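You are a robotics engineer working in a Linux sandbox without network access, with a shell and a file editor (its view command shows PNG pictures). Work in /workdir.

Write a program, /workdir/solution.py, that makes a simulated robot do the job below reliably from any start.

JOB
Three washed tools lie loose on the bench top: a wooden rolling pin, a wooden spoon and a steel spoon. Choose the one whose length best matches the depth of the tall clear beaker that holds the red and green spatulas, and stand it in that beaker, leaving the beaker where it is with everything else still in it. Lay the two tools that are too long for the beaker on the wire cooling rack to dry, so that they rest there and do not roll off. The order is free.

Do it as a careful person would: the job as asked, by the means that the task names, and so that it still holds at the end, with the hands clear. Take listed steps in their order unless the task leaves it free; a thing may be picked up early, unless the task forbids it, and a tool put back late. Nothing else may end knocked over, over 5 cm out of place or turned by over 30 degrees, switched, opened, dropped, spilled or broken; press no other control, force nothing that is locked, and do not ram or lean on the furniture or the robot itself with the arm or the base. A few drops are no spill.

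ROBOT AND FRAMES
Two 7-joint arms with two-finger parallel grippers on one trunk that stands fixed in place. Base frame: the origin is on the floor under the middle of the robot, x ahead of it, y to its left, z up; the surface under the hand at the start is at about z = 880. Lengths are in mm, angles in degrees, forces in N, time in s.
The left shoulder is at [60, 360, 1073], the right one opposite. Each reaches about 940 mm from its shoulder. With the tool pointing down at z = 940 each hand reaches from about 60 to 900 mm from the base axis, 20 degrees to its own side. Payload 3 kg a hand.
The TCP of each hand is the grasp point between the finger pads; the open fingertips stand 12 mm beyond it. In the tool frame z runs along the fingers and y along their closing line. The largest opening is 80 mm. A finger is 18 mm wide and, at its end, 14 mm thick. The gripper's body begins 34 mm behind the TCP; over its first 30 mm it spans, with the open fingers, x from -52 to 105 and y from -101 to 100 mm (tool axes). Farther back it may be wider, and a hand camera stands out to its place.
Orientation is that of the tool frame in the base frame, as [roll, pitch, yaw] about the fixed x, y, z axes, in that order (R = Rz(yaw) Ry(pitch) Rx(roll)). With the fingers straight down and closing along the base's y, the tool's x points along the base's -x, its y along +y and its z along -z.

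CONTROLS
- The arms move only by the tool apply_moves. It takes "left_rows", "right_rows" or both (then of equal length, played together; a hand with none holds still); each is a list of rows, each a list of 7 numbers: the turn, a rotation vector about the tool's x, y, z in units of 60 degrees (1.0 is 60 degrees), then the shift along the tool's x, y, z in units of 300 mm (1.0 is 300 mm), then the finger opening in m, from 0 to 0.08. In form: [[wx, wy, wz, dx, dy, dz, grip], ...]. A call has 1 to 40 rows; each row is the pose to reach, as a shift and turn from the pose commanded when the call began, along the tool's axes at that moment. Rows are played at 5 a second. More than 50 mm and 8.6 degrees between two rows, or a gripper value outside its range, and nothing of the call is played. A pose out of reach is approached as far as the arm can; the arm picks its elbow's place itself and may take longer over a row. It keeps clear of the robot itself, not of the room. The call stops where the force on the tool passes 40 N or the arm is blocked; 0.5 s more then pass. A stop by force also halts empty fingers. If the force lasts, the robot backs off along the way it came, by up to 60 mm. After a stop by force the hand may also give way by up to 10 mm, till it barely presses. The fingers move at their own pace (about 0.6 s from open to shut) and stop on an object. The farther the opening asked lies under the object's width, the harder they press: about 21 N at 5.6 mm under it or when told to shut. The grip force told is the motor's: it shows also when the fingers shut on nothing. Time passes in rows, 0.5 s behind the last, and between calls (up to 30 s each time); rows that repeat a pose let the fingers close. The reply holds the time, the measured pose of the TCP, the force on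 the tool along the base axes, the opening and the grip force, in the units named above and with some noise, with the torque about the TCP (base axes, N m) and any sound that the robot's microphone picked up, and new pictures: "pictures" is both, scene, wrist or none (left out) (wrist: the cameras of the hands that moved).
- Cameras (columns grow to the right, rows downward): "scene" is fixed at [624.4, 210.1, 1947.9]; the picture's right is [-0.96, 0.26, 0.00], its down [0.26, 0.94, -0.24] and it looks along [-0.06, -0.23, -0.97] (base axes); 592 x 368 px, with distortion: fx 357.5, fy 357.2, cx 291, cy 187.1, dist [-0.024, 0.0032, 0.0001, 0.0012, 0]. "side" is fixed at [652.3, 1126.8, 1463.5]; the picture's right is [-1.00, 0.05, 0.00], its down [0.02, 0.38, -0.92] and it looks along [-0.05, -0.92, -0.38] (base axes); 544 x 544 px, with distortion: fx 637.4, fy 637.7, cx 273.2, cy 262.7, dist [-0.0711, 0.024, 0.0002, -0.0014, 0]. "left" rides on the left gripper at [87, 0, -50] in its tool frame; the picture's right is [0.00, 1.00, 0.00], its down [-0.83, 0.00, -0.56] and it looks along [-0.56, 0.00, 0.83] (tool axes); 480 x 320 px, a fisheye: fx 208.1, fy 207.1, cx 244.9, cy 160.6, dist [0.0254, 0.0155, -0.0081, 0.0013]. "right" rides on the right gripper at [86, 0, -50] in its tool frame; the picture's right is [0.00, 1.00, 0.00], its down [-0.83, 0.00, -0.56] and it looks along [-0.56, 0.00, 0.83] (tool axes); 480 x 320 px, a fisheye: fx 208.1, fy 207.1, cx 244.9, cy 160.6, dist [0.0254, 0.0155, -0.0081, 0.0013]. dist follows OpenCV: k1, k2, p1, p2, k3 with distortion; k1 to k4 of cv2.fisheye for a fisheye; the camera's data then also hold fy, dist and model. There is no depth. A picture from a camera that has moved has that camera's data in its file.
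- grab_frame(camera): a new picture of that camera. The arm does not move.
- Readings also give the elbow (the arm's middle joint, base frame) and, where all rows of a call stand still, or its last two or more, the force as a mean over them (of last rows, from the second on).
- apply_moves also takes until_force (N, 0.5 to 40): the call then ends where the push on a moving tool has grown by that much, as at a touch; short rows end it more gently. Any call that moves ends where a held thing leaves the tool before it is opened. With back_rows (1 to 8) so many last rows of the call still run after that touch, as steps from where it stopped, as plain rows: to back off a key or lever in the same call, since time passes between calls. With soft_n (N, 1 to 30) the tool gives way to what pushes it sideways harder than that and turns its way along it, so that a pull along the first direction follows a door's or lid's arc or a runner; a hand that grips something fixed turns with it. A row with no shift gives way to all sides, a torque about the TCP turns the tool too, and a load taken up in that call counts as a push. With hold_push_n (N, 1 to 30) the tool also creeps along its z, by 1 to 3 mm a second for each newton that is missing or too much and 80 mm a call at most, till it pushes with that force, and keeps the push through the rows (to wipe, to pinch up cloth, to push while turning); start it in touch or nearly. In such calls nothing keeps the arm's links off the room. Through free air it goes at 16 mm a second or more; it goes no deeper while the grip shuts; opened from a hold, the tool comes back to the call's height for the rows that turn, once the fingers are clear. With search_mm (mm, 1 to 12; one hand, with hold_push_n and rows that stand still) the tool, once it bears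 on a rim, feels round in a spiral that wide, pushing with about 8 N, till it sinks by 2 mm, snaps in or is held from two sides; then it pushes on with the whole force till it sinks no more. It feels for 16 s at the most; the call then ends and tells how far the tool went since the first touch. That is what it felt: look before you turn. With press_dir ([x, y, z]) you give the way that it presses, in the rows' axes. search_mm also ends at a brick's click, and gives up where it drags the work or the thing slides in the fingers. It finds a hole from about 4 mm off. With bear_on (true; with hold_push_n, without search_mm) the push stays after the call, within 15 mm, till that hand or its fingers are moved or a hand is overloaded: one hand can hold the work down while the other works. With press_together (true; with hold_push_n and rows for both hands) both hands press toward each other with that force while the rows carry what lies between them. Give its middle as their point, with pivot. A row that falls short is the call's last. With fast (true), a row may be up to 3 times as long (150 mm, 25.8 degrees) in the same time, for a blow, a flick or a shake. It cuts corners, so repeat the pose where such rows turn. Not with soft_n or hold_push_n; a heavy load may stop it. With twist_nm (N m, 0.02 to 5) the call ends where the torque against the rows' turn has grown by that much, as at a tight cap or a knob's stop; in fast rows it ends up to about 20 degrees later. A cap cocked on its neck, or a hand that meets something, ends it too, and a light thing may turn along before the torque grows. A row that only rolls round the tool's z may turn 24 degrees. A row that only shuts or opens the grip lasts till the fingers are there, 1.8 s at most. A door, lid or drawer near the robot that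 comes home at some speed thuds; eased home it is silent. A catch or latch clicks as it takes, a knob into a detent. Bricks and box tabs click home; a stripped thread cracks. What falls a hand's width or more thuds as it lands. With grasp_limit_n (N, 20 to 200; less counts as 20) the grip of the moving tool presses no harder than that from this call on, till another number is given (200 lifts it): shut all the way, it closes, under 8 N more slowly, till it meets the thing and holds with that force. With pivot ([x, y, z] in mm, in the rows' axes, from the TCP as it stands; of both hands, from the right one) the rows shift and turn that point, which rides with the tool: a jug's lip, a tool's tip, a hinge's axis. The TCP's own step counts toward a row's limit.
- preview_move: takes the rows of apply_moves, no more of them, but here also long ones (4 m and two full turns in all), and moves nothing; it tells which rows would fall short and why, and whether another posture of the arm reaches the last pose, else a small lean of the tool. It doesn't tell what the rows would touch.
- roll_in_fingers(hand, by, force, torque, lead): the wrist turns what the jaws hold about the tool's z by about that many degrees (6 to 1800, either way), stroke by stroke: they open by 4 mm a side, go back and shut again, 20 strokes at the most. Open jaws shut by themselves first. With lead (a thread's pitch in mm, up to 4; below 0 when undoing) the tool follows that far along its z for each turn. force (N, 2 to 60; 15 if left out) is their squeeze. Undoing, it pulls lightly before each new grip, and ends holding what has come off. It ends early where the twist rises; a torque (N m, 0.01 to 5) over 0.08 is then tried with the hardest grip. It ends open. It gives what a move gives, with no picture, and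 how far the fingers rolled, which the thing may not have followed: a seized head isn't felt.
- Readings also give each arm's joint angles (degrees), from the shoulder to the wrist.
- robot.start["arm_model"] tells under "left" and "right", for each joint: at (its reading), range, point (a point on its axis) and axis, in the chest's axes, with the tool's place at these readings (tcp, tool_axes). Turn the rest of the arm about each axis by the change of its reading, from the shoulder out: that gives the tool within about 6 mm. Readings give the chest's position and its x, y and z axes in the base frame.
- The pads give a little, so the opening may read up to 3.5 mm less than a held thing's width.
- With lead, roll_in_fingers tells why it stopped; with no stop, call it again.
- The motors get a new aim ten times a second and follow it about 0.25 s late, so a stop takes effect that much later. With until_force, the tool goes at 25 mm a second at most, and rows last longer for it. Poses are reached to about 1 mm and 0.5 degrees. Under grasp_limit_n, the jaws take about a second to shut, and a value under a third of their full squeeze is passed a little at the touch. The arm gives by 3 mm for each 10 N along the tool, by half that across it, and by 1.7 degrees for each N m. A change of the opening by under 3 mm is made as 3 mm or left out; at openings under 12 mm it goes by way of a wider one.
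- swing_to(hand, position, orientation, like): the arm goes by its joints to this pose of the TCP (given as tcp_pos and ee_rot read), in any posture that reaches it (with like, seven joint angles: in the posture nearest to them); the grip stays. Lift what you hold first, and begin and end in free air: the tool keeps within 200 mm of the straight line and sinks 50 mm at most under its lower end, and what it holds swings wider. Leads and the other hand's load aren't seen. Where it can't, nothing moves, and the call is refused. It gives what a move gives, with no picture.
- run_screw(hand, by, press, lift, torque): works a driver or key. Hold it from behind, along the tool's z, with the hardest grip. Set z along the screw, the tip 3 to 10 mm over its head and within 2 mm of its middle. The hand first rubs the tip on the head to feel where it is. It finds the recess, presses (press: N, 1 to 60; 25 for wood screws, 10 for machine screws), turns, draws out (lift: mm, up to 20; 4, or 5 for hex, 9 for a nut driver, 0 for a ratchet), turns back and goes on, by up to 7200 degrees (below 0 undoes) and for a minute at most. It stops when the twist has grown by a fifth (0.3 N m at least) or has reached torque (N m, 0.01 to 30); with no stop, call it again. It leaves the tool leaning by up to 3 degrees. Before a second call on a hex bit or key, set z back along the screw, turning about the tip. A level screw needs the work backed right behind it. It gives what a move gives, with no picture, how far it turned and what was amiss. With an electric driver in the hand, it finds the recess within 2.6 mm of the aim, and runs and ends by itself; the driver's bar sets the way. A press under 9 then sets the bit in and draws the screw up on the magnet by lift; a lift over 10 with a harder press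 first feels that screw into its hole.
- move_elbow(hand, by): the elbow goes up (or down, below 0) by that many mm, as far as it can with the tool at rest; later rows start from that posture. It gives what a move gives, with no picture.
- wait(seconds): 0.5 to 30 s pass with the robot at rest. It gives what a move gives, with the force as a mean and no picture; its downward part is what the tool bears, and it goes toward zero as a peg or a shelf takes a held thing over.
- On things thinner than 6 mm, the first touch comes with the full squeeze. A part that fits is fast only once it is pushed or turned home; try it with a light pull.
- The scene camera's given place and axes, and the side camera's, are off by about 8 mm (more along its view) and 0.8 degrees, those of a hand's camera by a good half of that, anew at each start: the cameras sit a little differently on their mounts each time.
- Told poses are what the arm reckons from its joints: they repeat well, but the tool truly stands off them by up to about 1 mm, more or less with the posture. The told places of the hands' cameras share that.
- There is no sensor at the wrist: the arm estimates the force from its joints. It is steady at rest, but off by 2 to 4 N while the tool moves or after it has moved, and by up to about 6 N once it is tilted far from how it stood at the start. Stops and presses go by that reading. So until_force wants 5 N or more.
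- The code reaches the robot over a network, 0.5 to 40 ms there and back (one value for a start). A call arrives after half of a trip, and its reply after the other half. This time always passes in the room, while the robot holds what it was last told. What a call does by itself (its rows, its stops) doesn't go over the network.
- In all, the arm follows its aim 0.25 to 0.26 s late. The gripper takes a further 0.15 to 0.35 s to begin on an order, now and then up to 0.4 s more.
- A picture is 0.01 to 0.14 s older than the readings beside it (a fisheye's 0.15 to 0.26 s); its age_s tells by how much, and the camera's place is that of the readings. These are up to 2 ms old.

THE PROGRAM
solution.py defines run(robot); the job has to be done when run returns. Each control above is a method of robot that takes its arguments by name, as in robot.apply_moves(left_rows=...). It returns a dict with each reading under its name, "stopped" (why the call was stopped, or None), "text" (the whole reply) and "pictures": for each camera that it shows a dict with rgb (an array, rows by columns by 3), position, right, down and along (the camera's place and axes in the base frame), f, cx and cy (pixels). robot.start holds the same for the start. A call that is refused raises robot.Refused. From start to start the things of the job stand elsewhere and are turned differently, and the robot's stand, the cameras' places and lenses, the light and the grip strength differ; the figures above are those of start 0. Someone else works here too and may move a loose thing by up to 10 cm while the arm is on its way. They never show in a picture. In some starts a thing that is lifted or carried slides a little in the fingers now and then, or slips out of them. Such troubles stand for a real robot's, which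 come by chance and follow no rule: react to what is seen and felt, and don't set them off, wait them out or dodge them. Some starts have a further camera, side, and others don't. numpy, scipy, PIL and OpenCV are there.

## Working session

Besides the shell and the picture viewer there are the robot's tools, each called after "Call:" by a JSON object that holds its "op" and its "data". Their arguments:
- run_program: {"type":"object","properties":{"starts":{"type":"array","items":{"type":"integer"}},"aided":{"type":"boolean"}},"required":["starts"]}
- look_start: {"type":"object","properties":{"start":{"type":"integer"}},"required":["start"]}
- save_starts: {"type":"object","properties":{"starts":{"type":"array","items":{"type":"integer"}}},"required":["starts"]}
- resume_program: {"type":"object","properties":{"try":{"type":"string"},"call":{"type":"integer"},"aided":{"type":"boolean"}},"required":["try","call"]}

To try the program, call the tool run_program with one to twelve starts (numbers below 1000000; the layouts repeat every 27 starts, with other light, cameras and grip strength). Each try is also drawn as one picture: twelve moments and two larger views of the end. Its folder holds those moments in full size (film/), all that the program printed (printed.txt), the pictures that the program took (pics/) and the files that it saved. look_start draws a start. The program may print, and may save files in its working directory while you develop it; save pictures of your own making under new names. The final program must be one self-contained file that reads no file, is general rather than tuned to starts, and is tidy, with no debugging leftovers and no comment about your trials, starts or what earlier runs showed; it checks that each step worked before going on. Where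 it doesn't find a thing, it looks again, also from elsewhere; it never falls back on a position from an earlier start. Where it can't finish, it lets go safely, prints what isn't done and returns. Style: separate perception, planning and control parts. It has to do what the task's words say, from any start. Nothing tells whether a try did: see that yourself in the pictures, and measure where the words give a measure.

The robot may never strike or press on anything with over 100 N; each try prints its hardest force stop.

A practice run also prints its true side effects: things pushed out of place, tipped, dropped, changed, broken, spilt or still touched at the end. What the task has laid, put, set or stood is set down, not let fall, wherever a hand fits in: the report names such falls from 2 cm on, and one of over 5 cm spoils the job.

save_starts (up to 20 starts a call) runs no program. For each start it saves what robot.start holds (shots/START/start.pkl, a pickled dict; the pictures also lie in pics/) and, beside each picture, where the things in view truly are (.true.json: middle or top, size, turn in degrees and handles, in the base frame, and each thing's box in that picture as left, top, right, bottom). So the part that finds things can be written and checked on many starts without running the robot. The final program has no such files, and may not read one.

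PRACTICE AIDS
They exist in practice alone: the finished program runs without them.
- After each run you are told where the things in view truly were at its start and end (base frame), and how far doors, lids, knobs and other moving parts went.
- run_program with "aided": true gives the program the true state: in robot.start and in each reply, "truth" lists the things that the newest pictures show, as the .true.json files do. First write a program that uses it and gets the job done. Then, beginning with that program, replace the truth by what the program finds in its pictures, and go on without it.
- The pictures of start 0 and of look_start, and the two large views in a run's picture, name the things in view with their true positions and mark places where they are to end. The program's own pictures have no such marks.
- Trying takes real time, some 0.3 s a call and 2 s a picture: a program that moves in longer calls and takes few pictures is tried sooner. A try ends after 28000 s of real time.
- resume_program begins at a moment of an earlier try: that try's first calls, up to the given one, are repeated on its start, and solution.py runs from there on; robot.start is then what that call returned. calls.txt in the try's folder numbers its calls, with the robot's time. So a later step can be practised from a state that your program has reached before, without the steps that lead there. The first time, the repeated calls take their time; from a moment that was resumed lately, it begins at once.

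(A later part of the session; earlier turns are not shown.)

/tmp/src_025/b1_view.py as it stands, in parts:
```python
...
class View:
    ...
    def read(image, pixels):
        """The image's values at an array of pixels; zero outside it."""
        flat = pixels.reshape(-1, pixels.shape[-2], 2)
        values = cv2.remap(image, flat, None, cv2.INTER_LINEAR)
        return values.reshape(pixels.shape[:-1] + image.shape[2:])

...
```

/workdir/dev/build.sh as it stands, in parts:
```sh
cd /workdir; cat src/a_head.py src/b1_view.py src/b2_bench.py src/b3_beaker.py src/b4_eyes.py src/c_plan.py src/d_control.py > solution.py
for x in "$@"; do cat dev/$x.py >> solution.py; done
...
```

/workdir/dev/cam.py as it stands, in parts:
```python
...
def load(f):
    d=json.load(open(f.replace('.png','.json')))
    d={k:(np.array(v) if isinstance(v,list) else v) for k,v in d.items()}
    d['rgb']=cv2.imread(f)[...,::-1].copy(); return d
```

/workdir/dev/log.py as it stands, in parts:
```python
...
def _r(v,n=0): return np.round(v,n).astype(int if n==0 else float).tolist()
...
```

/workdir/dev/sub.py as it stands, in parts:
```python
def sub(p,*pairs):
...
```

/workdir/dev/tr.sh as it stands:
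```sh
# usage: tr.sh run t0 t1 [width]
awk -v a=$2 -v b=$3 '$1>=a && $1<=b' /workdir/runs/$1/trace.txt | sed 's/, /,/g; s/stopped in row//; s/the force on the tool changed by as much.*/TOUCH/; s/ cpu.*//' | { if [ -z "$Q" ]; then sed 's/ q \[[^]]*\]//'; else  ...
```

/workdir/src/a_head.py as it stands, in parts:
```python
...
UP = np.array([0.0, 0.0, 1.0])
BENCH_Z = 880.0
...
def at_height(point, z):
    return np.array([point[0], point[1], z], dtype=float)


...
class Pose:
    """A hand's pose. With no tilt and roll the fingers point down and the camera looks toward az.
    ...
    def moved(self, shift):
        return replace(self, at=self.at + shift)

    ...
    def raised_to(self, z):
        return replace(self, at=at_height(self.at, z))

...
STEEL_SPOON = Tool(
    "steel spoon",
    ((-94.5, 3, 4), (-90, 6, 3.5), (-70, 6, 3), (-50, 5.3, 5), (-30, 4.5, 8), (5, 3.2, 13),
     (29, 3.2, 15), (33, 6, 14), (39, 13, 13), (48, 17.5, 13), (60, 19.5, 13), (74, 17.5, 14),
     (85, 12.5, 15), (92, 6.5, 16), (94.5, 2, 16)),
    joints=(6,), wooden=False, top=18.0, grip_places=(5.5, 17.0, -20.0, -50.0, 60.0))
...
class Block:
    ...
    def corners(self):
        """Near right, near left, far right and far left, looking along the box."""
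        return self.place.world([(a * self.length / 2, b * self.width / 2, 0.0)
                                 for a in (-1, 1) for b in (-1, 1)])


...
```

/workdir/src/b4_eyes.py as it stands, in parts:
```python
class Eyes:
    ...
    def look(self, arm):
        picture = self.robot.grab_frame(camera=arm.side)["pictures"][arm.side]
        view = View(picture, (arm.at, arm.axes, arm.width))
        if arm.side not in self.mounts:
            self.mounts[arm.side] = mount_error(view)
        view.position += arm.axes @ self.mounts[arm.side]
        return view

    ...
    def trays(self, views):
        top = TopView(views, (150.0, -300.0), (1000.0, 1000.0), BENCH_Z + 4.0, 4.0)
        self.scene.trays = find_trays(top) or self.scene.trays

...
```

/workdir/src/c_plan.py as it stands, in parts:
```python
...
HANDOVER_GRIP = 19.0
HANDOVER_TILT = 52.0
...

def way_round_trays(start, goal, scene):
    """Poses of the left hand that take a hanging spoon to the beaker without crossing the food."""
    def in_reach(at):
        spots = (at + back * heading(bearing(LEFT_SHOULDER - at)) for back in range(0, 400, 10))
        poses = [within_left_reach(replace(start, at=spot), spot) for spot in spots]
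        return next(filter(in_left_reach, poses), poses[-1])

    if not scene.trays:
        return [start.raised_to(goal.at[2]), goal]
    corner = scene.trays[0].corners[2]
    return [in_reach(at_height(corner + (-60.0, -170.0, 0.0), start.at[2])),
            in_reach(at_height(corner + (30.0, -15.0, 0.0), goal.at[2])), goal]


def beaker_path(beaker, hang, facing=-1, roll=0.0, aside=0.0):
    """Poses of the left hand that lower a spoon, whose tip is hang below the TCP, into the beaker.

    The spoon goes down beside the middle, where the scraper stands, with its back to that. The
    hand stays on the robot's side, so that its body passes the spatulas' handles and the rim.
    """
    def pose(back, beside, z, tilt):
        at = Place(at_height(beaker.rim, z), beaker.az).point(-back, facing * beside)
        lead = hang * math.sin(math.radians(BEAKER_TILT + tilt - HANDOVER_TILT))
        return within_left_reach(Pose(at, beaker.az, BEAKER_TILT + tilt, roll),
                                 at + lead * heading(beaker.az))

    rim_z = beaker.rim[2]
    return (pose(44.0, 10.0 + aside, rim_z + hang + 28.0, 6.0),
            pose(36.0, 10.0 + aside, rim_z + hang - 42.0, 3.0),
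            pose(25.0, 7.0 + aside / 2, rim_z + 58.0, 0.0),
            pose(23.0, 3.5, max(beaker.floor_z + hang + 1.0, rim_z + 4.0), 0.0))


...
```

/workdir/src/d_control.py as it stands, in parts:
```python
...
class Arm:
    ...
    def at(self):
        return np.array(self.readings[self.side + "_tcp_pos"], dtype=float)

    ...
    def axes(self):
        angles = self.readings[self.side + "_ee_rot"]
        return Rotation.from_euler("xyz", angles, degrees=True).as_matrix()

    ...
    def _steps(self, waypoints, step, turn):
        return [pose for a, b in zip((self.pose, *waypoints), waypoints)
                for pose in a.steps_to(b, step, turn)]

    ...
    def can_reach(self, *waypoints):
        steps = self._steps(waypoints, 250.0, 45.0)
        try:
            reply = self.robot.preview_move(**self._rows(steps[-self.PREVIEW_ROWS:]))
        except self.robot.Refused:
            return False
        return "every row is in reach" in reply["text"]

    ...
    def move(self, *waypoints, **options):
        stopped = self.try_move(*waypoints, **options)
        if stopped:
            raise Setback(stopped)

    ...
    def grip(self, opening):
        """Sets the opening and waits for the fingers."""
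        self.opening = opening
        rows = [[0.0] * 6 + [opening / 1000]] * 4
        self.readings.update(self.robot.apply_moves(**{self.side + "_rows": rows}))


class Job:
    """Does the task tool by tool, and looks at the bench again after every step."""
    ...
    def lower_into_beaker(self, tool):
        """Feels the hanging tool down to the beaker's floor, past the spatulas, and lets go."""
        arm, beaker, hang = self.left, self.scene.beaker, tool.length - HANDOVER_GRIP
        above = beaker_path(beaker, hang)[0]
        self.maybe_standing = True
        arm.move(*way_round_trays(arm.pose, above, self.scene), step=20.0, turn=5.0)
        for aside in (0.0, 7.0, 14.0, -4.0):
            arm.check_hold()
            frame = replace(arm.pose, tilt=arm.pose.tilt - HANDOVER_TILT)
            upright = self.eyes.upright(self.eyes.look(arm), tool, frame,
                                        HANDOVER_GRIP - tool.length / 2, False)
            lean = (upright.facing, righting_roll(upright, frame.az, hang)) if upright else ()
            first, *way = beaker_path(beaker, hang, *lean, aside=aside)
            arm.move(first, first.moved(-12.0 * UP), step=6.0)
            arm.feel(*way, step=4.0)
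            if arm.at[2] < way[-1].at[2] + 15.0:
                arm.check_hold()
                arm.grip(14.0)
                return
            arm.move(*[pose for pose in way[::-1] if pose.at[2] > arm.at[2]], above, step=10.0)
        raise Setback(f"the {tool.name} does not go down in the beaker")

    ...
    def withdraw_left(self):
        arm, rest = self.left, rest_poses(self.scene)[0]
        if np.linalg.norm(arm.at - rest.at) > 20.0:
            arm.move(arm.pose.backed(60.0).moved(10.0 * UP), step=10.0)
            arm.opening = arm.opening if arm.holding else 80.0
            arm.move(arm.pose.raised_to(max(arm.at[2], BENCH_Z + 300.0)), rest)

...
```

View /tmp/m.png

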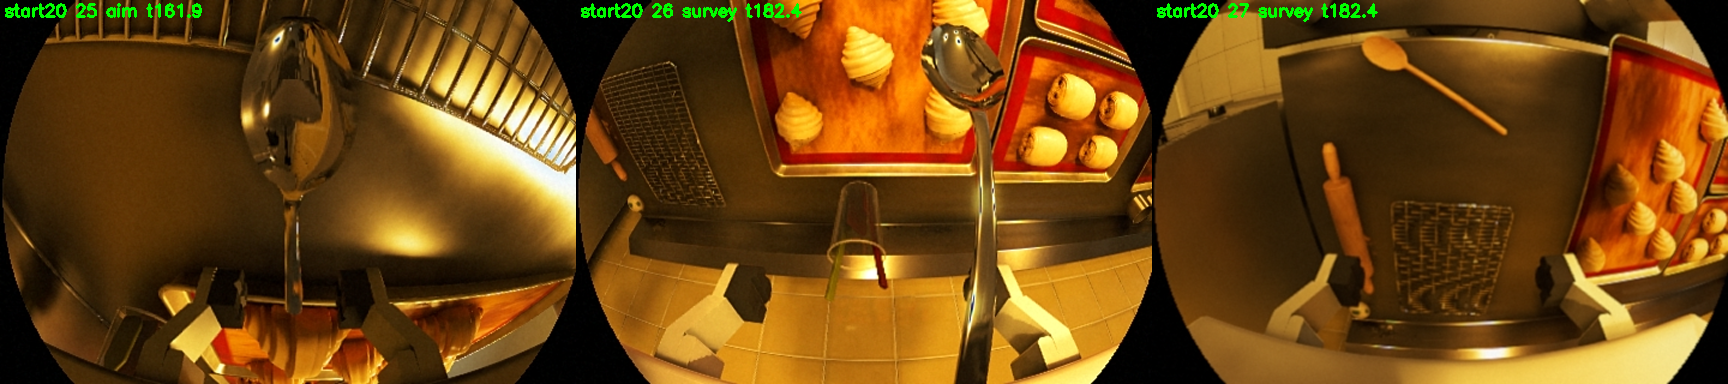

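```bash
cd /workdir && grep -c "facing 1" runs/0[12]*/trace.txt 2>/dev/null | grep -v ":0"; grep -h "E dropped" runs/0[12]*/trace.txt | grep -o " T \[.*" | sed 's/ cpu.*//' | sort | uniq -c | sort -k1,1nr | head -60; python3 - <<'E'
import json,glob
d=json.load(open(glob.glob('/workdir/shots/0/pics/*scene*.true.json')[0]))
for t in (d if isinstance(d,list) else d.get('things',d)):
    if 'croissant' in t['name'] or t['name']=='spoon': print(t)
E
```

```text
runs/017_start12/trace.txt:1
runs/017_start21/trace.txt:1
runs/019_start51/trace.txt:2
runs/021_start62/trace.txt:1
runs/027_start23/trace.txt:1
      9  T [[629.0, -60.0, 907.0], 161.0, 10]
      9  T [[643.0, 188.0, 893.0], -169.0, 38]
      9  T [[657.0, 171.0, 920.0], -118.0, 29]
      9  T [[695.0, 115.0, 902.0], -143.0, 12]
      7  T [[545.0, 77.0, 910.0], -90.0, 18]
      7  T [[917.0, 256.0, 975.0], -47.0, 75]
      6  T [[359.0, -112.0, 889.0], -16.0, 4]
      6  T [[602.0, 103.0, 905.0], -61.0, 3]
      5  T [[719.0, 76.0, 909.0], -75.0, 9]
      5  T [[741.0, -183.0, 904.0], 87.0, 173]
      4  T [[455.0, -39.0, 889.0], -77.0, 18]
      3  T [[458.0, -39.0, 889.0], -83.0, 17]
      3  T [[879.0, 138.0, 889.0], -96.0, 17]
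      2  T [[454.0, -41.0, 889.0], -91.0, 17]
      2  T [[531.0, 515.0, 1243.0], 172.0, 64]
      2  T [[532.0, 515.0, 1243.0], 172.0, 64]
      2  T [[673.0, -99.0, 898.0], 119.0, 17]
      2  T [[720.0, 91.0, 923.0], -90.0, 20]
      2  T [[726.0, -203.0, 908.0], 89.0, 177]
      2  T [[817.0, 11.0, 899.0], -108.0, 14]
      1  T [[443.0, -41.0, 889.0], -91.0, 4]
      1  T [[458.0, -39.0, 889.0], -78.0, 17]
      1  T [[539.0, -9.0, 900.0], -70.0, 13]
      1  T [[541.0, -135.0, 889.0], -81.0, 17]
      1  T [[549.0, -8.0, 901.0], -95.0, 18]
      1  T [[554.0, 42.0, 902.0], -41.0, 11]
      1  T [[554.0, 46.0, 901.0], -89.0, 10]
      1  T [[562.0, -8.0, 901.0], -102.0, 16]
      1  T [[592.0, 63.0, 901.0], -102.0, 11]
      1  T [[593.0, -226.0, 889.0], -42.0, 0]
      1  T [[593.0, 115.0, 909.0], -92.0, 5]
      1  T [[600.0, 113.0, 902.0], -102.0, 14]
      1  T [[601.0, 17.0, 902.0], -88.0, 11]
      1  T [[602.0, 40.0, 902.0], -94.0, 11]
      1  T [[608.0, 128.0, 903.0], -36.0, 14]
      1  T [[623.0, 37.0, 898.0], -146.0, 17]
      1  T [[644.0, 23.0, 902.0], -111.0, 11]
      1  T [[658.0, 71.0, 920.0], -119.0, 29]
      1  T [[671.0, -98.0, 898.0], 120.0, 18]
      1  T [[709.0, -66.0, 910.0], -92.0, 4]
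      1  T [[717.0, 186.0, 910.0], -82.0, 12]
      1  T [[816.0, 11.0, 899.0], -107.0, 8]
      1  T [[817.0, 12.0, 899.0], -107.0, 14]
      1  T [[818.0, 22.0, 909.0], -84.0, 4]
{'name': 'spoon', 'centre': [450.0, -45.0, 889.0], 'size': [189.0, 39.0, 18.0], 'yaw': -90.0, 'tilt': 0, 'foot_top_z': [880.0, 898.0], 'handles': [[450.0, -19.0, 888.0]], 'box': [307, 146, 326, 204]}
{'name': 'raw croissant', 'centre': [686.0, 148.0, 908.0], 'corners': [[751.0, 134.0, 893.0], [676.0, 192.0, 905.0], [631.0, 145.0, 894.0], [684.0, 111.0, 908.0]], 'top_z': 950.0, 'box': [235, 243, 271, 274]}
{'name': 'raw croissant', 'centre': [573.0, 271.0, 908.0], 'corners': [[621.0, 283.0, 893.0], [556.0, 310.0, 905.0], [523.0, 251.0, 900.0], [573.0, 234.0, 903.0]], 'top_z': 946.0}
{'name': 'raw croissant', 'centre': [476.0, 164.0, 907.0], 'corners': [[531.0, 169.0, 896.0], [466.0, 205.0, 903.0], [426.0, 148.0, 898.0], [504.0, 135.0, 902.0]], 'top_z': 942.0}
{'name': 'raw croissant', 'centre': [410.0, 295.0, 909.0], 'corners': [[465.0, 316.0, 897.0], [385.0, 331.0, 906.0], [359.0, 266.0, 888.0], [432.0, 264.0, 905.0]], 'top_z': 946.0, 'box': [347, 281, 384, 300]}
{'name': 'raw croissant', 'centre': [664.0, 414.0, 911.0], 'corners': [[733.0, 424.0, 898.0], [645.0, 456.0, 908.0], [611.0, 396.0, 893.0], [662.0, 375.0, 909.0]], 'top_z': 953.0, 'box': [264, 336, 309, 374]}
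{'name': 'raw croissant', 'centre': [503.0, 410.0, 907.0], 'corners': [[559.0, 432.0, 892.0], [486.0, 448.0, 907.0], [453.0, 375.0, 892.0], [511.0, 374.0, 914.0]], 'top_z': 947.0, 'box': [328, 314, 364, 352]}
```

```bash
cd /workdir && python3 - <<'E'
import sys; sys.path.insert(0,'dev')
from sub import sub
sub('src/c_plan.py',(('def way_round_trays','def beaker_path'),
'''def way_to_beaker(start, goal, hang, scene):
    """Poses of the left hand that take a spoon, whose tip is hang below the TCP, to the goal.

    The tip goes ahead, low over the trays' corner. Should the spoon slip, it falls with its
    handle toward the open bench, and not among the food.
    """
    def leaning(tip):
        pose = Pose(tip, -35.0, HANDOVER_TILT, 35.0)
        return pose.moved(-hang * replace(pose, tilt=0.0).axes[:, 2])

    if not scene.trays:
        return [start.raised_to(goal.at[2]), goal]
    corner, low = scene.trays[0].corners[2], BENCH_Z + 85.0
    rim = at_height(corner + (-75.0, 0.0, 0.0), low)
    return [leaning((rim + at_height(start.at, low)) / 2), leaning(rim),
            leaning(at_height(corner + (-5.0, 75.0, 0.0), goal.at[2] - hang)), goal]


'''))
sub('src/d_control.py',('way_round_trays(arm.pose, above, self.scene), step=20.0, turn=5.0)','way_to_beaker(arm.pose, above, hang, self.scene), step=25.0, turn=6.0)'))
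E
cat > dev/fall.py <<'E'


class _End(BaseException): pass
def _lower(s,tool):
    a=s.left; hang=tool.length-HANDOVER_GRIP; above=beaker_path(s.scene.beaker,hang)[0]
    way=way_to_beaker(a.pose,above,hang,s.scene); steps=a._steps(way,25.0,6.0)
    import os
    k=int(open('/tmp/fallk').read()) if os.path.exists('/tmp/fallk') else int(abs(a.at[1]*1000))
    share=(0.2,0.45,0.7,0.32,0.57,0.82)[k%6]; n=max(1,int(len(steps)*share))
    print('reach',a.can_reach(*way),'share',share,len(steps))
    a.move(*steps[:n],step=26.0,turn=6.1); tip=a.at+hang*replace(a.pose,tilt=a.pose.tilt-HANDOVER_TILT).axes[:,2]
    a.grip(20.0); a.grip(44.0); s.eyes.look(a)
    print('tip',_r(tip-(0,s.scene.left_edge,0)),'edge',round(s.scene.left_edge),'q',_r(a.joints)); 
    a.move(a.pose.moved(60*UP)); s.withdraw_left(); s.eyes.look(a); t=TRUTH['spoon']; print('lies',_r(np.array(t['centre'])-(0,s.scene.left_edge,0)),t['yaw'],t['tilt']); raise _End()
Job.lower_into_beaker=_lower
Job.next_tool=lambda s:STEEL_SPOON
_run2=run
def run(robot):
    try: _run2(robot)
    except _End: pass
E
sh dev/build.sh log fall
```

```text
(no output)
```

Call:
{"op": "run_program", "data": {"starts": [0,1,13,20,6,7,8,14,10,22], "aided": true}}

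```text
start 0: the program ran to its end; ended at 136 s after 84 calls; force stops 0; side effects: none; picture: runs/028_start0/film.png
truly, at the start (base frame, mm): spoon middle [450.0, -45.0, 889.0], turned -90.0 degrees; beaker top [890.0, 253.0, 884.0], turned -90.0 degrees; rolling pin middle [492.0, -436.0, 908.0], turned -9.0 degrees; rack top [739.0, -159.0, 898.0], turned -20.0 degrees; wooden spoon middle [343.0, -118.0, 888.0], turned -98.0 degrees; raw croissant middle [686.0, 148.0, 908.0]; raw croissant middle [573.0, 271.0, 908.0]; raw croissant middle [476.0, 164.0, 907.0]; large baking tray middle [486.0, 289.0, 893.0], turned 1.0 degrees; stiff baking liner middle [486.0, 289.0, 882.0], turned 1.0 degrees; spatula middle [866.0, 285.0, 1008.0], turned -60.0 degrees; raw croissant middle [410.0, 295.0, 909.0]; raw croissant middle [664.0, 414.0, 911.0]; spatula middle [911.0, 220.0, 1008.0], turned 122.0 degrees; raw croissant middle [503.0, 410.0, 907.0]; tool beaker middle [890.0, 253.0, 966.0], turned -90.0 degrees
truly, at the end (base frame, mm): spoon middle [605.0, -2.0, 910.0], turned -105.0 degrees; beaker top [890.0, 253.0, 884.0], turned -90.0 degrees; rolling pin middle [492.0, -436.0, 908.0], turned -9.0 degrees; rack top [739.0, -159.0, 898.0], turned -20.0 degrees; wooden spoon middle [343.0, -118.0, 888.0], turned -98.0 degrees; cooling rack middle [739.0, -159.0, 889.0], turned -20.0 degrees; raw croissant middle [573.0, 271.0, 908.0]; raw croissant middle [476.0, 164.0, 907.0]; raw croissant middle [503.0, 410.0, 907.0]; large baking tray middle [486.0, 289.0, 893.0], turned 1.0 degrees; raw croissant middle [410.0, 295.0, 909.0]; stiff baking liner middle [486.0, 289.0, 882.0], turned 1.0 degrees; raw croissant middle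 [686.0, 148.0, 908.0]; raw croissant middle [664.0, 414.0, 911.0]; spatula middle [866.0, 285.0, 1008.0], turned -60.0 degrees
Setback: 54.1 hand_over the held thing left the tool
reach True share 0.2 44
tip [586, -142, 971] edge 63 q [8, 17, 46, 106, -81, 46, 68]
lies [605, -65, 910] -105.0 14

start 1: the program ran to its end; ended at 150 s after 92 calls; force stops 0; side effects: none; picture: runs/028_start1/film.png
truly, at the start (base frame, mm): spoon middle [340.0, -125.0, 889.0], turned 91.0 degrees; beaker top [890.0, 203.0, 884.0], turned -90.0 degrees; rolling pin middle [415.0, -410.0, 908.0], turned 6.0 degrees; rack top [790.0, -220.0, 898.0], turned -90.0 degrees; wooden spoon middle [388.0, -288.0, 888.0], turned 177.0 degrees; raw croissant middle [476.0, 114.0, 907.0]; raw croissant middle [686.0, 98.0, 908.0]; raw croissant middle [573.0, 221.0, 908.0]; raw croissant middle [410.0, 245.0, 909.0]; large baking tray middle [486.0, 239.0, 893.0], turned 1.0 degrees; stiff baking liner middle [486.0, 239.0, 882.0], turned 1.0 degrees; raw croissant middle [503.0, 360.0, 907.0]
truly, at the end (base frame, mm): spoon middle [804.0, 154.0, 903.0], turned -105.0 degrees; beaker top [890.0, 203.0, 884.0], turned -90.0 degrees; rolling pin middle [415.0, -410.0, 908.0], turned 6.0 degrees; rack top [790.0, -220.0, 898.0], turned -90.0 degrees; wooden spoon middle [388.0, -288.0, 888.0], turned 177.0 degrees; raw croissant middle [573.0, 221.0, 908.0]; cooling rack middle [790.0, -220.0, 889.0], turned -90.0 degrees; raw croissant middle [503.0, 360.0, 907.0]; large baking tray middle [486.0, 239.0, 893.0], turned 1.0 degrees; raw croissant middle [476.0, 114.0, 907.0]; raw croissant middle [410.0, 245.0, 909.0]; stiff baking liner middle [486.0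, 239.0, 882.0], turned 1.0 degrees; raw croissant middle [664.0, 364.0, 911.0]; raw croissant middle [686.0, 98.0, 908.0]; spatula middle [866.0, 235.0, 1008.0], turned -60.0 degrees
reach True share 0.57 44
tip [807, 68, 1064] edge 23 q [4, 20, 24, 94, -68, 20, 27]
lies [804, 131, 903] -105.0 18

start 13: the program ran to its end; ended at 96 s after 60 calls; force stops 0; side effects: none; picture: runs/028_start13/film.png
truly, at the start (base frame, mm): spoon middle [546.0, -194.0, 889.0], turned -93.0 degrees; beaker top [890.0, 203.0, 884.0], turned -90.0 degrees; rolling pin middle [386.0, -473.0, 908.0], turned -158.0 degrees; rack top [814.0, -233.0, 898.0], turned -89.0 degrees; wooden spoon middle [380.0, -194.0, 888.0], turned 64.0 degrees; raw croissant middle [476.0, 114.0, 907.0]; raw croissant middle [686.0, 98.0, 908.0]; raw croissant middle [573.0, 221.0, 908.0]; large baking tray middle [486.0, 239.0, 893.0], turned 1.0 degrees; stiff baking liner middle [486.0, 239.0, 882.0], turned 1.0 degrees; raw croissant middle [410.0, 245.0, 909.0]; raw croissant middle [503.0, 360.0, 907.0]; raw croissant middle [664.0, 364.0, 911.0]; spatula middle [866.0, 235.0, 1008.0], turned -60.0 degrees; tool beaker middle [890.0, 203.0, 966.0], turned -90.0 degrees; spatula middle [911.0, 170.0, 1008.0], turned 122.0 degrees
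truly, at the end (base frame, mm): spoon middle [743.0, -24.0, 904.0], turned 62.0 degrees; beaker top [890.0, 203.0, 884.0], turned -90.0 degrees; rolling pin middle [386.0, -473.0, 908.0], turned -158.0 degrees; rack top [814.0, -233.0, 898.0], turned -89.0 degrees; wooden spoon middle [380.0, -194.0, 888.0], turned 64.0 degrees; raw croissant middle [573.0, 221.0, 908.0]; raw croissant middle [503.0, 360.0, 907.0]; raw croissant middle [476.0, 114.0, 907.0]; large baking tray middle [486.0, 239.0, 893.0], turned 1.0 degrees; raw croissant middle [410.0, 245.0, 909.0]; cooling rack middle [814.0, -233.0, 889.0], turned -89.0 degrees; stiff baking liner middle [486.0, 239.0, 882.0], turned 1.0 degrees; raw croissant middle [664.0, 364.0, 911.0]; raw croissant middle [686.0, 98.0, 908.0]; spatula middle [866.0, 235.0, 1008.0], turned -60.0 degrees
reach True share 0.57 43
tip [801, 57, 1048] edge 18 q [6, 21, 25, 94, -72, 20, 31]
lies [743, -42, 904] 62.0 170

start 20: the program ran to its end; ended at 86 s after 57 calls; force stops 0; side effects: none; picture: runs/028_start20/film.png
truly, at the start (base frame, mm): spoon middle [450.0, 155.0, 889.0], turned -90.0 degrees; beaker top [890.0, 453.0, 884.0], turned -90.0 degrees; rolling pin middle [595.0, -242.0, 908.0], turned -178.0 degrees; rack top [723.0, -20.0, 898.0], turned 176.0 degrees; wooden spoon middle [291.0, -41.0, 888.0], turned -124.0 degrees; raw croissant middle [476.0, 364.0, 907.0]; raw croissant middle [686.0, 348.0, 908.0]; cooling rack middle [723.0, -20.0, 889.0], turned 176.0 degrees; raw croissant middle [573.0, 471.0, 908.0]; large baking tray middle [487.0, 489.0, 893.0], turned 1.0 degrees; stiff baking liner middle [487.0, 489.0, 882.0], turned 1.0 degrees; raw croissant middle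 [410.0, 494.0, 909.0]; spatula middle [866.0, 485.0, 1008.0], turned -60.0 degrees; mouldy bun middle [924.0, -301.0, 898.0]; spatula middle [911.0, 420.0, 1008.0], turned 122.0 degrees; raw croissant middle [503.0, 610.0, 907.0]
truly, at the end (base frame, mm): spoon middle [540.0, 14.0, 908.0], turned 67.0 degrees; beaker top [890.0, 453.0, 884.0], turned -90.0 degrees; rolling pin middle [595.0, -242.0, 908.0], turned -178.0 degrees; rack top [723.0, -20.0, 898.0], turned 176.0 degrees; wooden spoon middle [291.0, -41.0, 888.0], turned -124.0 degrees; cooling rack middle [723.0, -20.0, 889.0], turned 176.0 degrees; raw croissant middle [573.0, 471.0, 908.0]; raw croissant middle [476.0, 364.0, 907.0]; raw croissant middle [503.0, 610.0, 907.0]; large baking tray middle [487.0, 489.0, 893.0], turned 1.0 degrees; raw croissant middle [410.0, 494.0, 909.0]; stiff baking liner middle [487.0, 489.0, 882.0], turned 1.0 degrees; raw croissant middle [665.0, 614.0, 911.0]; raw croissant middle [686.0, 348.0, 908.0]; spatula middle [866.0, 485.0, 1008.0], turned -60.0 degrees
reach True share 0.2 43
tip [587, -143, 967] edge 266 q [-40, -25, 65, 139, -42, 0, 41]
lies [540, -252, 908] 67.0 177

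start 6: the program ran to its end; ended at 95 s after 59 calls; force stops 0; side effects: none; picture: runs/028_start6/film.png
truly, at the start (base frame, mm): spoon middle [562.0, -113.0, 889.0], turned -112.0 degrees; beaker top [890.0, 253.0, 884.0], turned -90.0 degrees; rolling pin middle [436.0, -392.0, 908.0], turned -18.0 degrees; rack top [790.0, -170.0, 898.0], turned -90.0 degrees; wooden spoon middle [297.0, -113.0, 888.0], turned -117.0 degrees; raw croissant middle [476.0, 164.0, 907.0]; raw croissant middle [686.0, 148.0, 908.0]; raw croissant middle [573.0, 271.0, 908.0]; large baking tray middle [486.0, 289.0, 893.0], turned 1.0 degrees; stiff baking liner middle [486.0, 289.0, 882.0], turned 1.0 degrees; raw croissant middle [410.0, 295.0, 909.0]; raw croissant middle [503.0, 410.0, 907.0]; spatula middle [866.0, 285.0, 1008.0], turned -60.0 degrees; raw croissant middle [664.0, 414.0, 911.0]; spatula middle [911.0, 220.0, 1008.0], turned 122.0 degrees; tool beaker middle [890.0, 253.0, 966.0], turned -90.0 degrees
truly, at the end (base frame, mm): spoon middle [539.0, -204.0, 890.0], turned 73.0 degrees; beaker top [890.0, 253.0, 884.0], turned -90.0 degrees; rolling pin middle [436.0, -392.0, 908.0], turned -18.0 degrees; rack top [790.0, -170.0, 898.0], turned -90.0 degrees; wooden spoon middle [297.0, -113.0, 888.0], turned -117.0 degrees; raw croissant middle [573.0, 271.0, 908.0]; cooling rack middle [790.0, -170.0, 889.0], turned -90.0 degrees; raw croissant middle [503.0, 410.0, 907.0]; raw croissant middle [476.0, 164.0, 907.0]; large baking tray middle [486.0, 289.0, 893.0], turned 1.0 degrees; raw croissant middle [410.0, 295.0, 909.0]; stiff baking liner middle [486.0, 289.0, 882.0], turned 1.0 degrees; raw croissant middle [664.0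, 414.0, 911.0]; raw croissant middle [686.0, 148.0, 908.0]; spatula middle [866.0, 285.0, 1008.0], turned -60.0 degrees
reach True share 0.2 44
tip [582, -143, 968] edge 68 q [13, 15, 41, 108, -80, 44, 69]
lies [539, -272, 890] 73.0 177

start 7: the program ran to its end; ended at 86 s after 57 calls; force stops 0; side effects: none; picture: runs/028_start7/film.png
truly, at the start (base frame, mm): spoon middle [450.0, -45.0, 889.0], turned -90.0 degrees; beaker top [890.0, 253.0, 884.0], turned -90.0 degrees; rolling pin middle [548.0, -395.0, 908.0], turned -98.0 degrees; rack top [846.0, -220.0, 898.0], turned -96.0 degrees; wooden spoon middle [336.0, -209.0, 888.0], turned 103.0 degrees; raw croissant middle [686.0, 148.0, 908.0]; spatula middle [866.0, 285.0, 1008.0], turned -60.0 degrees; raw croissant middle [573.0, 271.0, 908.0]; spatula middle [911.0, 220.0, 1008.0], turned 122.0 degrees; tool beaker middle [890.0, 253.0, 966.0], turned -90.0 degrees; raw croissant middle [476.0, 164.0, 907.0]; bowl scraper middle [891.0, 252.0, 938.0], turned 32.0 degrees; large baking tray middle [486.0, 289.0, 893.0], turned 1.0 degrees; stiff baking liner middle [486.0, 289.0, 882.0], turned 1.0 degrees; raw croissant middle [664.0, 414.0, 911.0]; raw croissant middle [410.0, 295.0, 909.0]
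truly, at the end (base frame, mm): spoon middle [533.0, -200.0, 890.0], turned 71.0 degrees; beaker top [890.0, 253.0, 884.0], turned -90.0 degrees; rolling pin middle [548.0, -395.0, 908.0], turned -98.0 degrees; rack top [846.0, -220.0, 898.0], turned -96.0 degrees; wooden spoon middle [336.0, -209.0, 888.0], turned 103.0 degrees; raw croissant middle [573.0, 271.0, 908.0]; raw croissant middle [476.0, 164.0, 907.0]; raw croissant middle [503.0, 410.0, 907.0]; large baking tray middle [486.0, 289.0, 893.0], turned 1.0 degrees; raw croissant middle [410.0, 295.0, 909.0]; stiff baking liner middle [486.0, 289.0, 882.0], turned 1.0 degrees; raw croissant middle [664.0, 414.0, 911.0]; raw croissant middle [686.0, 148.0, 908.0]; cooling rack middle [846.0, -220.0, 889.0], turned -96.0 degrees; spatula middle [866.0, 285.0, 1008.0], turned -60.0 degrees
reach True share 0.2 44
tip [585, -143, 968] edge 66 q [7, 18, 48, 106, -82, 47, 69]
lies [533, -266, 890] 71.0 177

start 8: the program ran to its end; ended at 92 s after 58 calls; force stops 0; side effects: none; picture: runs/028_start8/film.png
truly, at the start (base frame, mm): spoon middle [600.0, -86.0, 889.0], turned -168.0 degrees; beaker top [940.0, 253.0, 884.0], turned -90.0 degrees; rolling pin middle [421.0, -417.0, 908.0], turned 24.0 degrees; rack top [840.0, -170.0, 898.0], turned -90.0 degrees; wooden spoon middle [450.0, -112.0, 888.0], turned -90.0 degrees; baking ring middle [385.0, 663.0, 912.0], turned -90.0 degrees; raw cinnamon swirl middle [385.0, 662.0, 904.0]; raw croissant middle [341.0, 438.0, 908.0]; baking ring middle [430.0, 766.0, 912.0], turned -90.0 degrees; raw cinnamon swirl middle [430.0, 767.0, 901.0]; baking tray middle [372.0, 761.0, 893.0], turned -90.0 degrees; stiff baking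 liner middle [372.0, 761.0, 882.0], turned -90.0 degrees; raw croissant middle [553.0, 410.0, 907.0]; raw chocolate roll middle [646.0, 674.0, 908.0]; baking ring middle [355.0, 856.0, 912.0], turned -90.0 degrees; raw cinnamon swirl middle [356.0, 856.0, 903.0]
truly, at the end (base frame, mm): spoon middle [797.0, 17.0, 904.0], turned 70.0 degrees; beaker top [940.0, 253.0, 884.0], turned -90.0 degrees; rolling pin middle [421.0, -417.0, 908.0], turned 24.0 degrees; rack top [840.0, -170.0, 898.0], turned -90.0 degrees; wooden spoon middle [450.0, -112.0, 888.0], turned -90.0 degrees; raw croissant middle [623.0, 271.0, 908.0]; raw croissant middle [460.0, 295.0, 909.0]; raw croissant middle [526.0, 164.0, 907.0]; large baking tray middle [536.0, 289.0, 893.0], turned 1.0 degrees; raw croissant middle [553.0, 410.0, 907.0]; stiff baking liner middle [536.0, 289.0, 882.0], turned 1.0 degrees; raw croissant middle [714.0, 414.0, 911.0]; cooling rack middle [840.0, -170.0, 889.0], turned -90.0 degrees; raw croissant middle [736.0, 148.0, 908.0]
reach True share 0.57 44
tip [850, 59, 1048] edge 68 q [-135, -25, 152, 95, -22, 4, -6]
lies [797, -51, 904] 70.0 173

start 14: the program ran to its end; ended at 92 s after 58 calls; force stops 0; side effects: none; picture: runs/028_start14/film.png
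truly, at the start (base frame, mm): spoon middle [286.0, -113.0, 889.0], turned -57.0 degrees; beaker top [890.0, 253.0, 884.0], turned -90.0 degrees; rolling pin middle [455.0, -353.0, 908.0], turned -90.0 degrees; rack top [739.0, -321.0, 898.0], turned 4.0 degrees; wooden spoon middle [400.0, -112.0, 888.0], turned -90.0 degrees; raw croissant middle [476.0, 164.0, 907.0]; cooling rack middle [739.0, -321.0, 889.0], turned 4.0 degrees; raw croissant middle [410.0, 295.0, 909.0]; large baking tray middle [486.0, 289.0, 893.0], turned 1.0 degrees; stiff baking liner middle [486.0, 289.0, 882.0], turned 1.0 degrees; raw croissant middle [573.0, 271.0, 908.0]
truly, at the end (base frame, mm): spoon middle [817.0, 164.0, 956.0], turned -119.0 degrees; beaker top [890.0, 253.0, 884.0], turned -90.0 degrees; rolling pin middle [455.0, -353.0, 908.0], turned -90.0 degrees; rack top [739.0, -321.0, 898.0], turned 4.0 degrees; wooden spoon middle [400.0, -112.0, 888.0], turned -90.0 degrees; cooling rack middle [739.0, -321.0, 889.0], turned 4.0 degrees; raw croissant middle [573.0, 271.0, 908.0]; raw croissant middle [503.0, 410.0, 907.0]; raw croissant middle [476.0, 164.0, 907.0]; large baking tray middle [486.0, 289.0, 893.0], turned 1.0 degrees; raw croissant middle [410.0, 295.0, 909.0]; stiff baking liner middle [486.0, 289.0, 882.0], turned 1.0 degrees; raw croissant middle [664.0, 414.0, 911.0]; raw croissant middle [686.0, 148.0, 908.0]; spatula middle [866.0, 285.0, 1008.0], turned -59.0 degrees
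reach True share 0.57 45
tip [807, 68, 1064] edge 71 q [5, 16, 18, 99, -63, 14, 23]
lies [817, 93, 956] -119.0 57

start 10: the program ran to its end; ended at 87 s after 57 calls; force stops 0; side effects: none; picture: runs/028_start10/film.png
truly, at the start (base frame, mm): spoon middle [400.0, -50.0, 889.0], turned 161.0 degrees; beaker top [890.0, 253.0, 884.0], turned -90.0 degrees; rolling pin middle [455.0, -353.0, 908.0], turned -90.0 degrees; rack top [758.0, -204.0, 898.0], turned 161.0 degrees; wooden spoon middle [235.0, -178.0, 888.0], turned -84.0 degrees; raw croissant middle [476.0, 164.0, 907.0]; raw croissant middle [410.0, 294.0, 909.0]; large baking tray middle [487.0, 289.0, 893.0], turned 1.0 degrees; stiff baking liner middle [487.0, 289.0, 882.0], turned 1.0 degrees; raw croissant middle [573.0, 271.0, 908.0]; raw croissant middle [686.0, 148.0, 908.0]; cooling rack middle [758.0, -204.0, 889.0], turned 161.0 degrees; raw croissant middle [292.0, 438.0, 908.0]
truly, at the end (base frame, mm): spoon middle [513.0, -135.0, 889.0], turned 59.0 degrees; beaker top [890.0, 253.0, 884.0], turned -90.0 degrees; rolling pin middle [455.0, -353.0, 908.0], turned -90.0 degrees; rack top [758.0, -204.0, 898.0], turned 161.0 degrees; wooden spoon middle [235.0, -178.0, 888.0], turned -84.0 degrees; cooling rack middle [758.0, -204.0, 889.0], turned 161.0 degrees; raw croissant middle [573.0, 271.0, 908.0]; raw croissant middle [503.0, 410.0, 907.0]; raw croissant middle [476.0, 164.0, 907.0]; large baking tray middle [487.0, 289.0, 893.0], turned 1.0 degrees; raw croissant middle [410.0, 294.0, 909.0]; stiff baking liner middle [487.0, 289.0, 882.0], turned 1.0 degrees; raw croissant middle [665.0, 414.0, 911.0]; raw croissant middle [686.0,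 148.0, 908.0]; spatula middle [866.0, 285.0, 1008.0], turned -60.0 degrees
reach True share 0.2 45
tip [595, -133, 968] edge 68 q [31, 12, 19, 108, -77, 38, 65]
lies [513, -203, 889] 59.0 14

start 22: the program ran to its end; ended at 363 s after 218 calls; force stops 0; side effects: none; picture: runs/028_start22/film.png
truly, at the start (base frame, mm): spoon middle [550.0, -33.0, 889.0], turned 16.0 degrees; beaker top [890.0, 253.0, 884.0], turned -90.0 degrees; rolling pin middle [545.0, -372.0, 908.0], turned 90.0 degrees; rack top [726.0, -298.0, 898.0], turned -88.0 degrees; wooden spoon middle [370.0, -164.0, 888.0], turned 83.0 degrees; raw croissant middle [686.0, 148.0, 908.0]; raw croissant middle [573.0, 271.0, 908.0]; raw croissant middle [476.0, 164.0, 907.0]; cooling rack middle [726.0, -298.0, 889.0], turned -88.0 degrees; spatula middle [866.0, 285.0, 1008.0], turned -60.0 degrees; large baking tray middle [486.0, 289.0, 893.0], turned 1.0 degrees; stiff baking liner middle [486.0, 289.0, 882.0], turned 1.0 degrees; spatula middle [911.0, 220.0, 1008.0], turned 122.0 degrees; tool beaker middle [890.0, 253.0, 966.0], turned -90.0 degrees; bowl scraper middle [891.0, 252.0, 938.0], turned 32.0 degrees; raw croissant middle [410.0, 295.0, 909.0]
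truly, at the end (base frame, mm): spoon middle [808.0, 180.0, 902.0], turned -112.0 degrees; beaker top [890.0, 253.0, 884.0], turned -90.0 degrees; rolling pin middle [545.0, -372.0, 908.0], turned 90.0 degrees; rack top [726.0, -298.0, 898.0], turned -88.0 degrees; wooden spoon middle [370.0, -164.0, 888.0], turned 83.0 degrees; cooling rack middle [726.0, -298.0, 889.0], turned -88.0 degrees; raw croissant middle [573.0, 271.0, 908.0]; raw croissant middle [503.0, 410.0, 907.0]; large baking tray middle [487.0, 289.0, 893.0], turned 1.0 degrees; raw croissant middle [476.0, 164.0, 907.0]; raw croissant middle [410.0, 295.0, 909.0]; stiff baking liner middle [487.0, 289.0, 882.0], turned 1.0 degrees; raw croissant middle [665.0, 414.0, 911.0]; raw croissant middle [686.0, 148.0, 908.0]; spatula middle [867.0, 285.0, 1008.0], turned -60.0 degrees
reach True share 0.57 45
tip [812, 67, 1066] edge 75 q [-15, 20, 41, 97, -73, 19, 26]
lies [808, 105, 902] -112.0 10
```

```bash
cd /workdir && grep -H "stand_in_beaker l.*left the tool\|lower_into_beaker l.*left the tool" runs/0*/trace.txt | python3 -c "
import sys,re
for l in sys.stdin:
    a=re.findall(r'\[(-?\d+), (-?\d+), (-?\d+)\]',l); g=list(map(int,a[0])); e=list(map(int,a[1]))
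    print(l.split('/')[1],l.split(':')[1].split()[0],'goal',g,'at',[x+y for x,y in zip(g,e)],'left',e)
"; sh dev/tr.sh 028_start22 20 363 170 | grep -v " L \|E rack" | grep "G \|E t\|X \|set_down" | head -60
```

```text
014_start5 105.5 goal [829, 168, 1218] at [735, 75, 1203] left [-94, -93, -15]
015_start9 81.1 goal [825, 123, 1217] at [656, -75, 1181] left [-169, -198, -36]
021_start51 142.2 goal [782, 166, 1217] at [659, 14, 1191] left [-123, -152, -26]
022_start45 128.9 goal [774, 223, 1218] at [673, 89, 1200] left [-101, -134, -18]
022_start51 65.2 goal [782, 166, 1217] at [635, -15, 1186] left [-147, -181, -31]
023_start5 162.1 goal [820, 181, 1219] at [603, -70, 1179] left [-217, -251, -40]
023_start5 359.6 goal [820, 181, 1219] at [622, -45, 1183] left [-198, -226, -36]
023_start62 130.9 goal [821, 173, 1218] at [637, -35, 1190] left [-184, -208, -28]
023_start9 78.0 goal [829, 118, 1216] at [600, -129, 1170] left [-229, -247, -46]
026_start114 72.3 goal [860, 217, 1251] at [592, -149, 1163] left [-268, -366, -88]
21.5 E tools False rol [542,-367,880] yaw 90 p 0 s 0.80 err [4.5,2.6,-0.3] | woo [368,-161,880] yaw 83 p 0 s 0.90 err [2.3,2.2,0.1] | ste [420,-538,880] yaw 180 p 0 s 0.5
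35.7 E tools False rol [542,-367,880] yaw 90 p 0 s 0.80 err [4.5,2.6,-0.3] | woo [368,-161,880] yaw 83 p 0 s 0.90 err [2.3,2.2,0.1] | ste [554,-29,880] yaw 16 p 0 s 0.53 
44.3 E tools False rol [542,-367,880] yaw 90 p 0 s 0.80 err [4.5,2.6,-0.3] | woo [368,-161,880] yaw 83 p 0 s 0.90 err [2.3,2.2,0.1] | ste [554,-29,880] yaw 16 p 0 s 0.53 
54.5 E tools False rol [542,-367,880] yaw 90 p 0 s 0.80 err [4.5,2.6,-0.3] | woo [368,-161,880] yaw 83 p 0 s 0.90 err [2.3,2.2,0.1] | ste [554,-29,880] yaw 16 p 0 s 0.53 
66.7 E tools False rol [542,-367,880] yaw 90 p 0 s 0.80 err [4.5,2.6,-0.3] | woo [368,-161,880] yaw 83 p 0 s 0.90 err [2.3,2.2,0.1] | ste [554,-29,880] yaw 16 p 0 s 0.53 
78.2 E tools False rol [542,-367,880] yaw 90 p 0 s 0.80 err [4.5,2.6,-0.3] | woo [368,-161,880] yaw 83 p 0 s 0.90 err [2.3,2.2,0.1] | ste [554,-29,880] yaw 16 p 0 s 0.55 
78.2 E tools False rol [542,-367,880] yaw 90 p 0 s 0.80 err [4.5,2.6,-0.3] | woo [368,-161,880] yaw 83 p 0 s 0.90 err [2.3,2.2,0.1] | ste [554,-29,880] yaw 16 p 0 s 0.55 
78.2 X reachable_grasp r [560,-28,894] 196 0 0
78.2 X reachable_grasp r [559,-28,895] 196 -10 0
78.2 X reachable_grasp r [560,-28,895] 196 10 0
78.2 X reachable_grasp r [559,-28,896] 196 -20 0
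78.2 X reachable_grasp r [560,-28,894] 196 0 0
78.2 X reachable_grasp r [559,-28,895] 196 -10 0
78.2 X reachable_grasp r [560,-28,895] 196 10 0
92.0 E track ste moved 1.5 [553,-31,880] yaw 16 p 0 s 0.53 err [3.1,1.4,0.3]
92.0 X reachable_grasp r [558,-29,894] 196 0 0
92.0 X reachable_grasp r [558,-29,895] 196 -10 0
92.0 X reachable_grasp r [558,-29,895] 196 10 0
94.4 E track ste moved 1.8 [550,-33,880] yaw 16 p 0 s 0.53 err [-0.3,0.2,-0.4]
100.8 G r 0.0 w 5.3
124.2 M set_down r [441,-251,903] -73 0 14 e [0,0,0] F [2,0,0] w 5.3 
125.8 M set_down r [441,-251,884] -73 0 14 e [0,0,14] F [1,0,1] w 5.3  5 (right hand): TOUCH
126.7 M set_down r [441,-251,898] -73 0 14 e [0,0,0] F [2,0,0] w 5.3 
128.2 G r 21.4 w 21.4
139.9 E tools True rol [543,-367,880] yaw 90 p 0 s 0.79 err [4.5,2.0,-0.4] | woo [368,-162,880] yaw 83 p 0 s 0.90 err [2.2,1.8,0.1] | ste [446,-242,880] yaw 285 p 0 s 0.5
156.7 E track ste moved 6.8 [440,-246,880] yaw 285 p 0 s 0.57 err [4.0,-0.8,0.3]
159.3 E track ste moved 1.3 [441,-246,880] yaw 285 p 0 s 0.68 err [4.1,0.3,0.1]
165.7 G r 0.0 w 5.3
171.2 M set_down r [436,-289,903] 56 0 -14 e [0,0,4] F [-1,-1,8] w 5.0 
172.1 M set_down r [436,-289,884] 56 0 -14 e [0,0,23] F [2,0,1] w 5.0  2 (right hand): TOUCH
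173.0 M set_down r [436,-289,907] 56 0 -14 e [0,0,0] F [1,0,0] w 5.0 
174.7 G r 21.4 w 21.1
186.1 E tools True rol [543,-368,880] yaw 90 p 0 s 0.79 err [3.8,2.2,-0.1] | woo [369,-163,880] yaw 83 p 0 s 0.89 err [1.3,1.4,0.2] | ste [449,-284,880] yaw 232 p 0 s 0.5
202.6 E track ste moved 5.3 [444,-282,880] yaw 233 p 0 s 0.68 err [0.8,-0.5,-1.1]
204.8 E track ste moved 1.7 [443,-285,880] yaw 234 p 0 s 0.76 err [3.2,0.2,-0.2]
211.4 G r 0.0 w 5.6
225.6 M set_down r [436,-289,903] 56 0 -14 e [0,0,0] F [0,2,0] w 5.6 
227.3 M set_down r [436,-289,884] 56 0 -14 e [0,0,14] F [0,1,-1] w 5.6  6 (right hand): TOUCH
228.2 M set_down r [436,-289,898] 56 0 -14 e [0,0,0] F [0,1,-1] w 5.6 
229.9 G r 21.4 w 21.4
242.2 E tools True rol [543,-367,880] yaw 89 p 0 s 0.79 err [5.0,1.6,-0.5] | woo [369,-163,880] yaw 83 p 0 s 0.89 err [1.0,1.3,0.3] | ste [443,-290,880] yaw 233 p 0 s 0.5
256.5 E track ste moved 4.8 [440,-287,880] yaw 234 p 0 s 0.73 err [2.4,0.2,-1.3]
258.8 E track ste moved 1.7 [440,-289,880] yaw 235 p 0 s 0.68 err [3.8,0.8,-0.3]
265.0 G r 0.0 w 38.6
280.1 M set_down r [472,-104,898] 82 0 0 e [1,0,0] F [1,-2,0] w 38.6 
281.7 M set_down r [472,-104,880] 82 0 0 e [0,0,14] F [0,0,1] w 38.6  5 (right hand): TOUCH
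282.6 M set_down r [471,-104,895] 82 0 0 e [0,0,0] F [1,0,0] w 38.6 
284.1 G r 53.99999999999999 w 53.8
295.8 E tools True rol [544,-367,880] yaw 89 p 0 s 0.80 err [5.0,1.5,-0.5] | woo [369,-161,880] yaw 83 p 0 s 0.89 err [3.1,1.5,0.2] | ste [481,-39,880] yaw 263 p 0 s 0.57
311.6 E track ste moved 1.8 [479,-45,880] yaw 263 p 0 s 0.68 err [2.5,-0.7,0.6]
313.2 E track ste moved 0.9 [480,-45,880] yaw 262 p 0 s 0.69 err [2.4,-0.1,0.3]
319.4 G r 0.0 w 5.6
342.1 G l 0.0 w 3.3
344.5 G r 30.0 w 30.4
355.2 G l 20.0 w 19.5
357.0 G l 44.0 w 43.6
```

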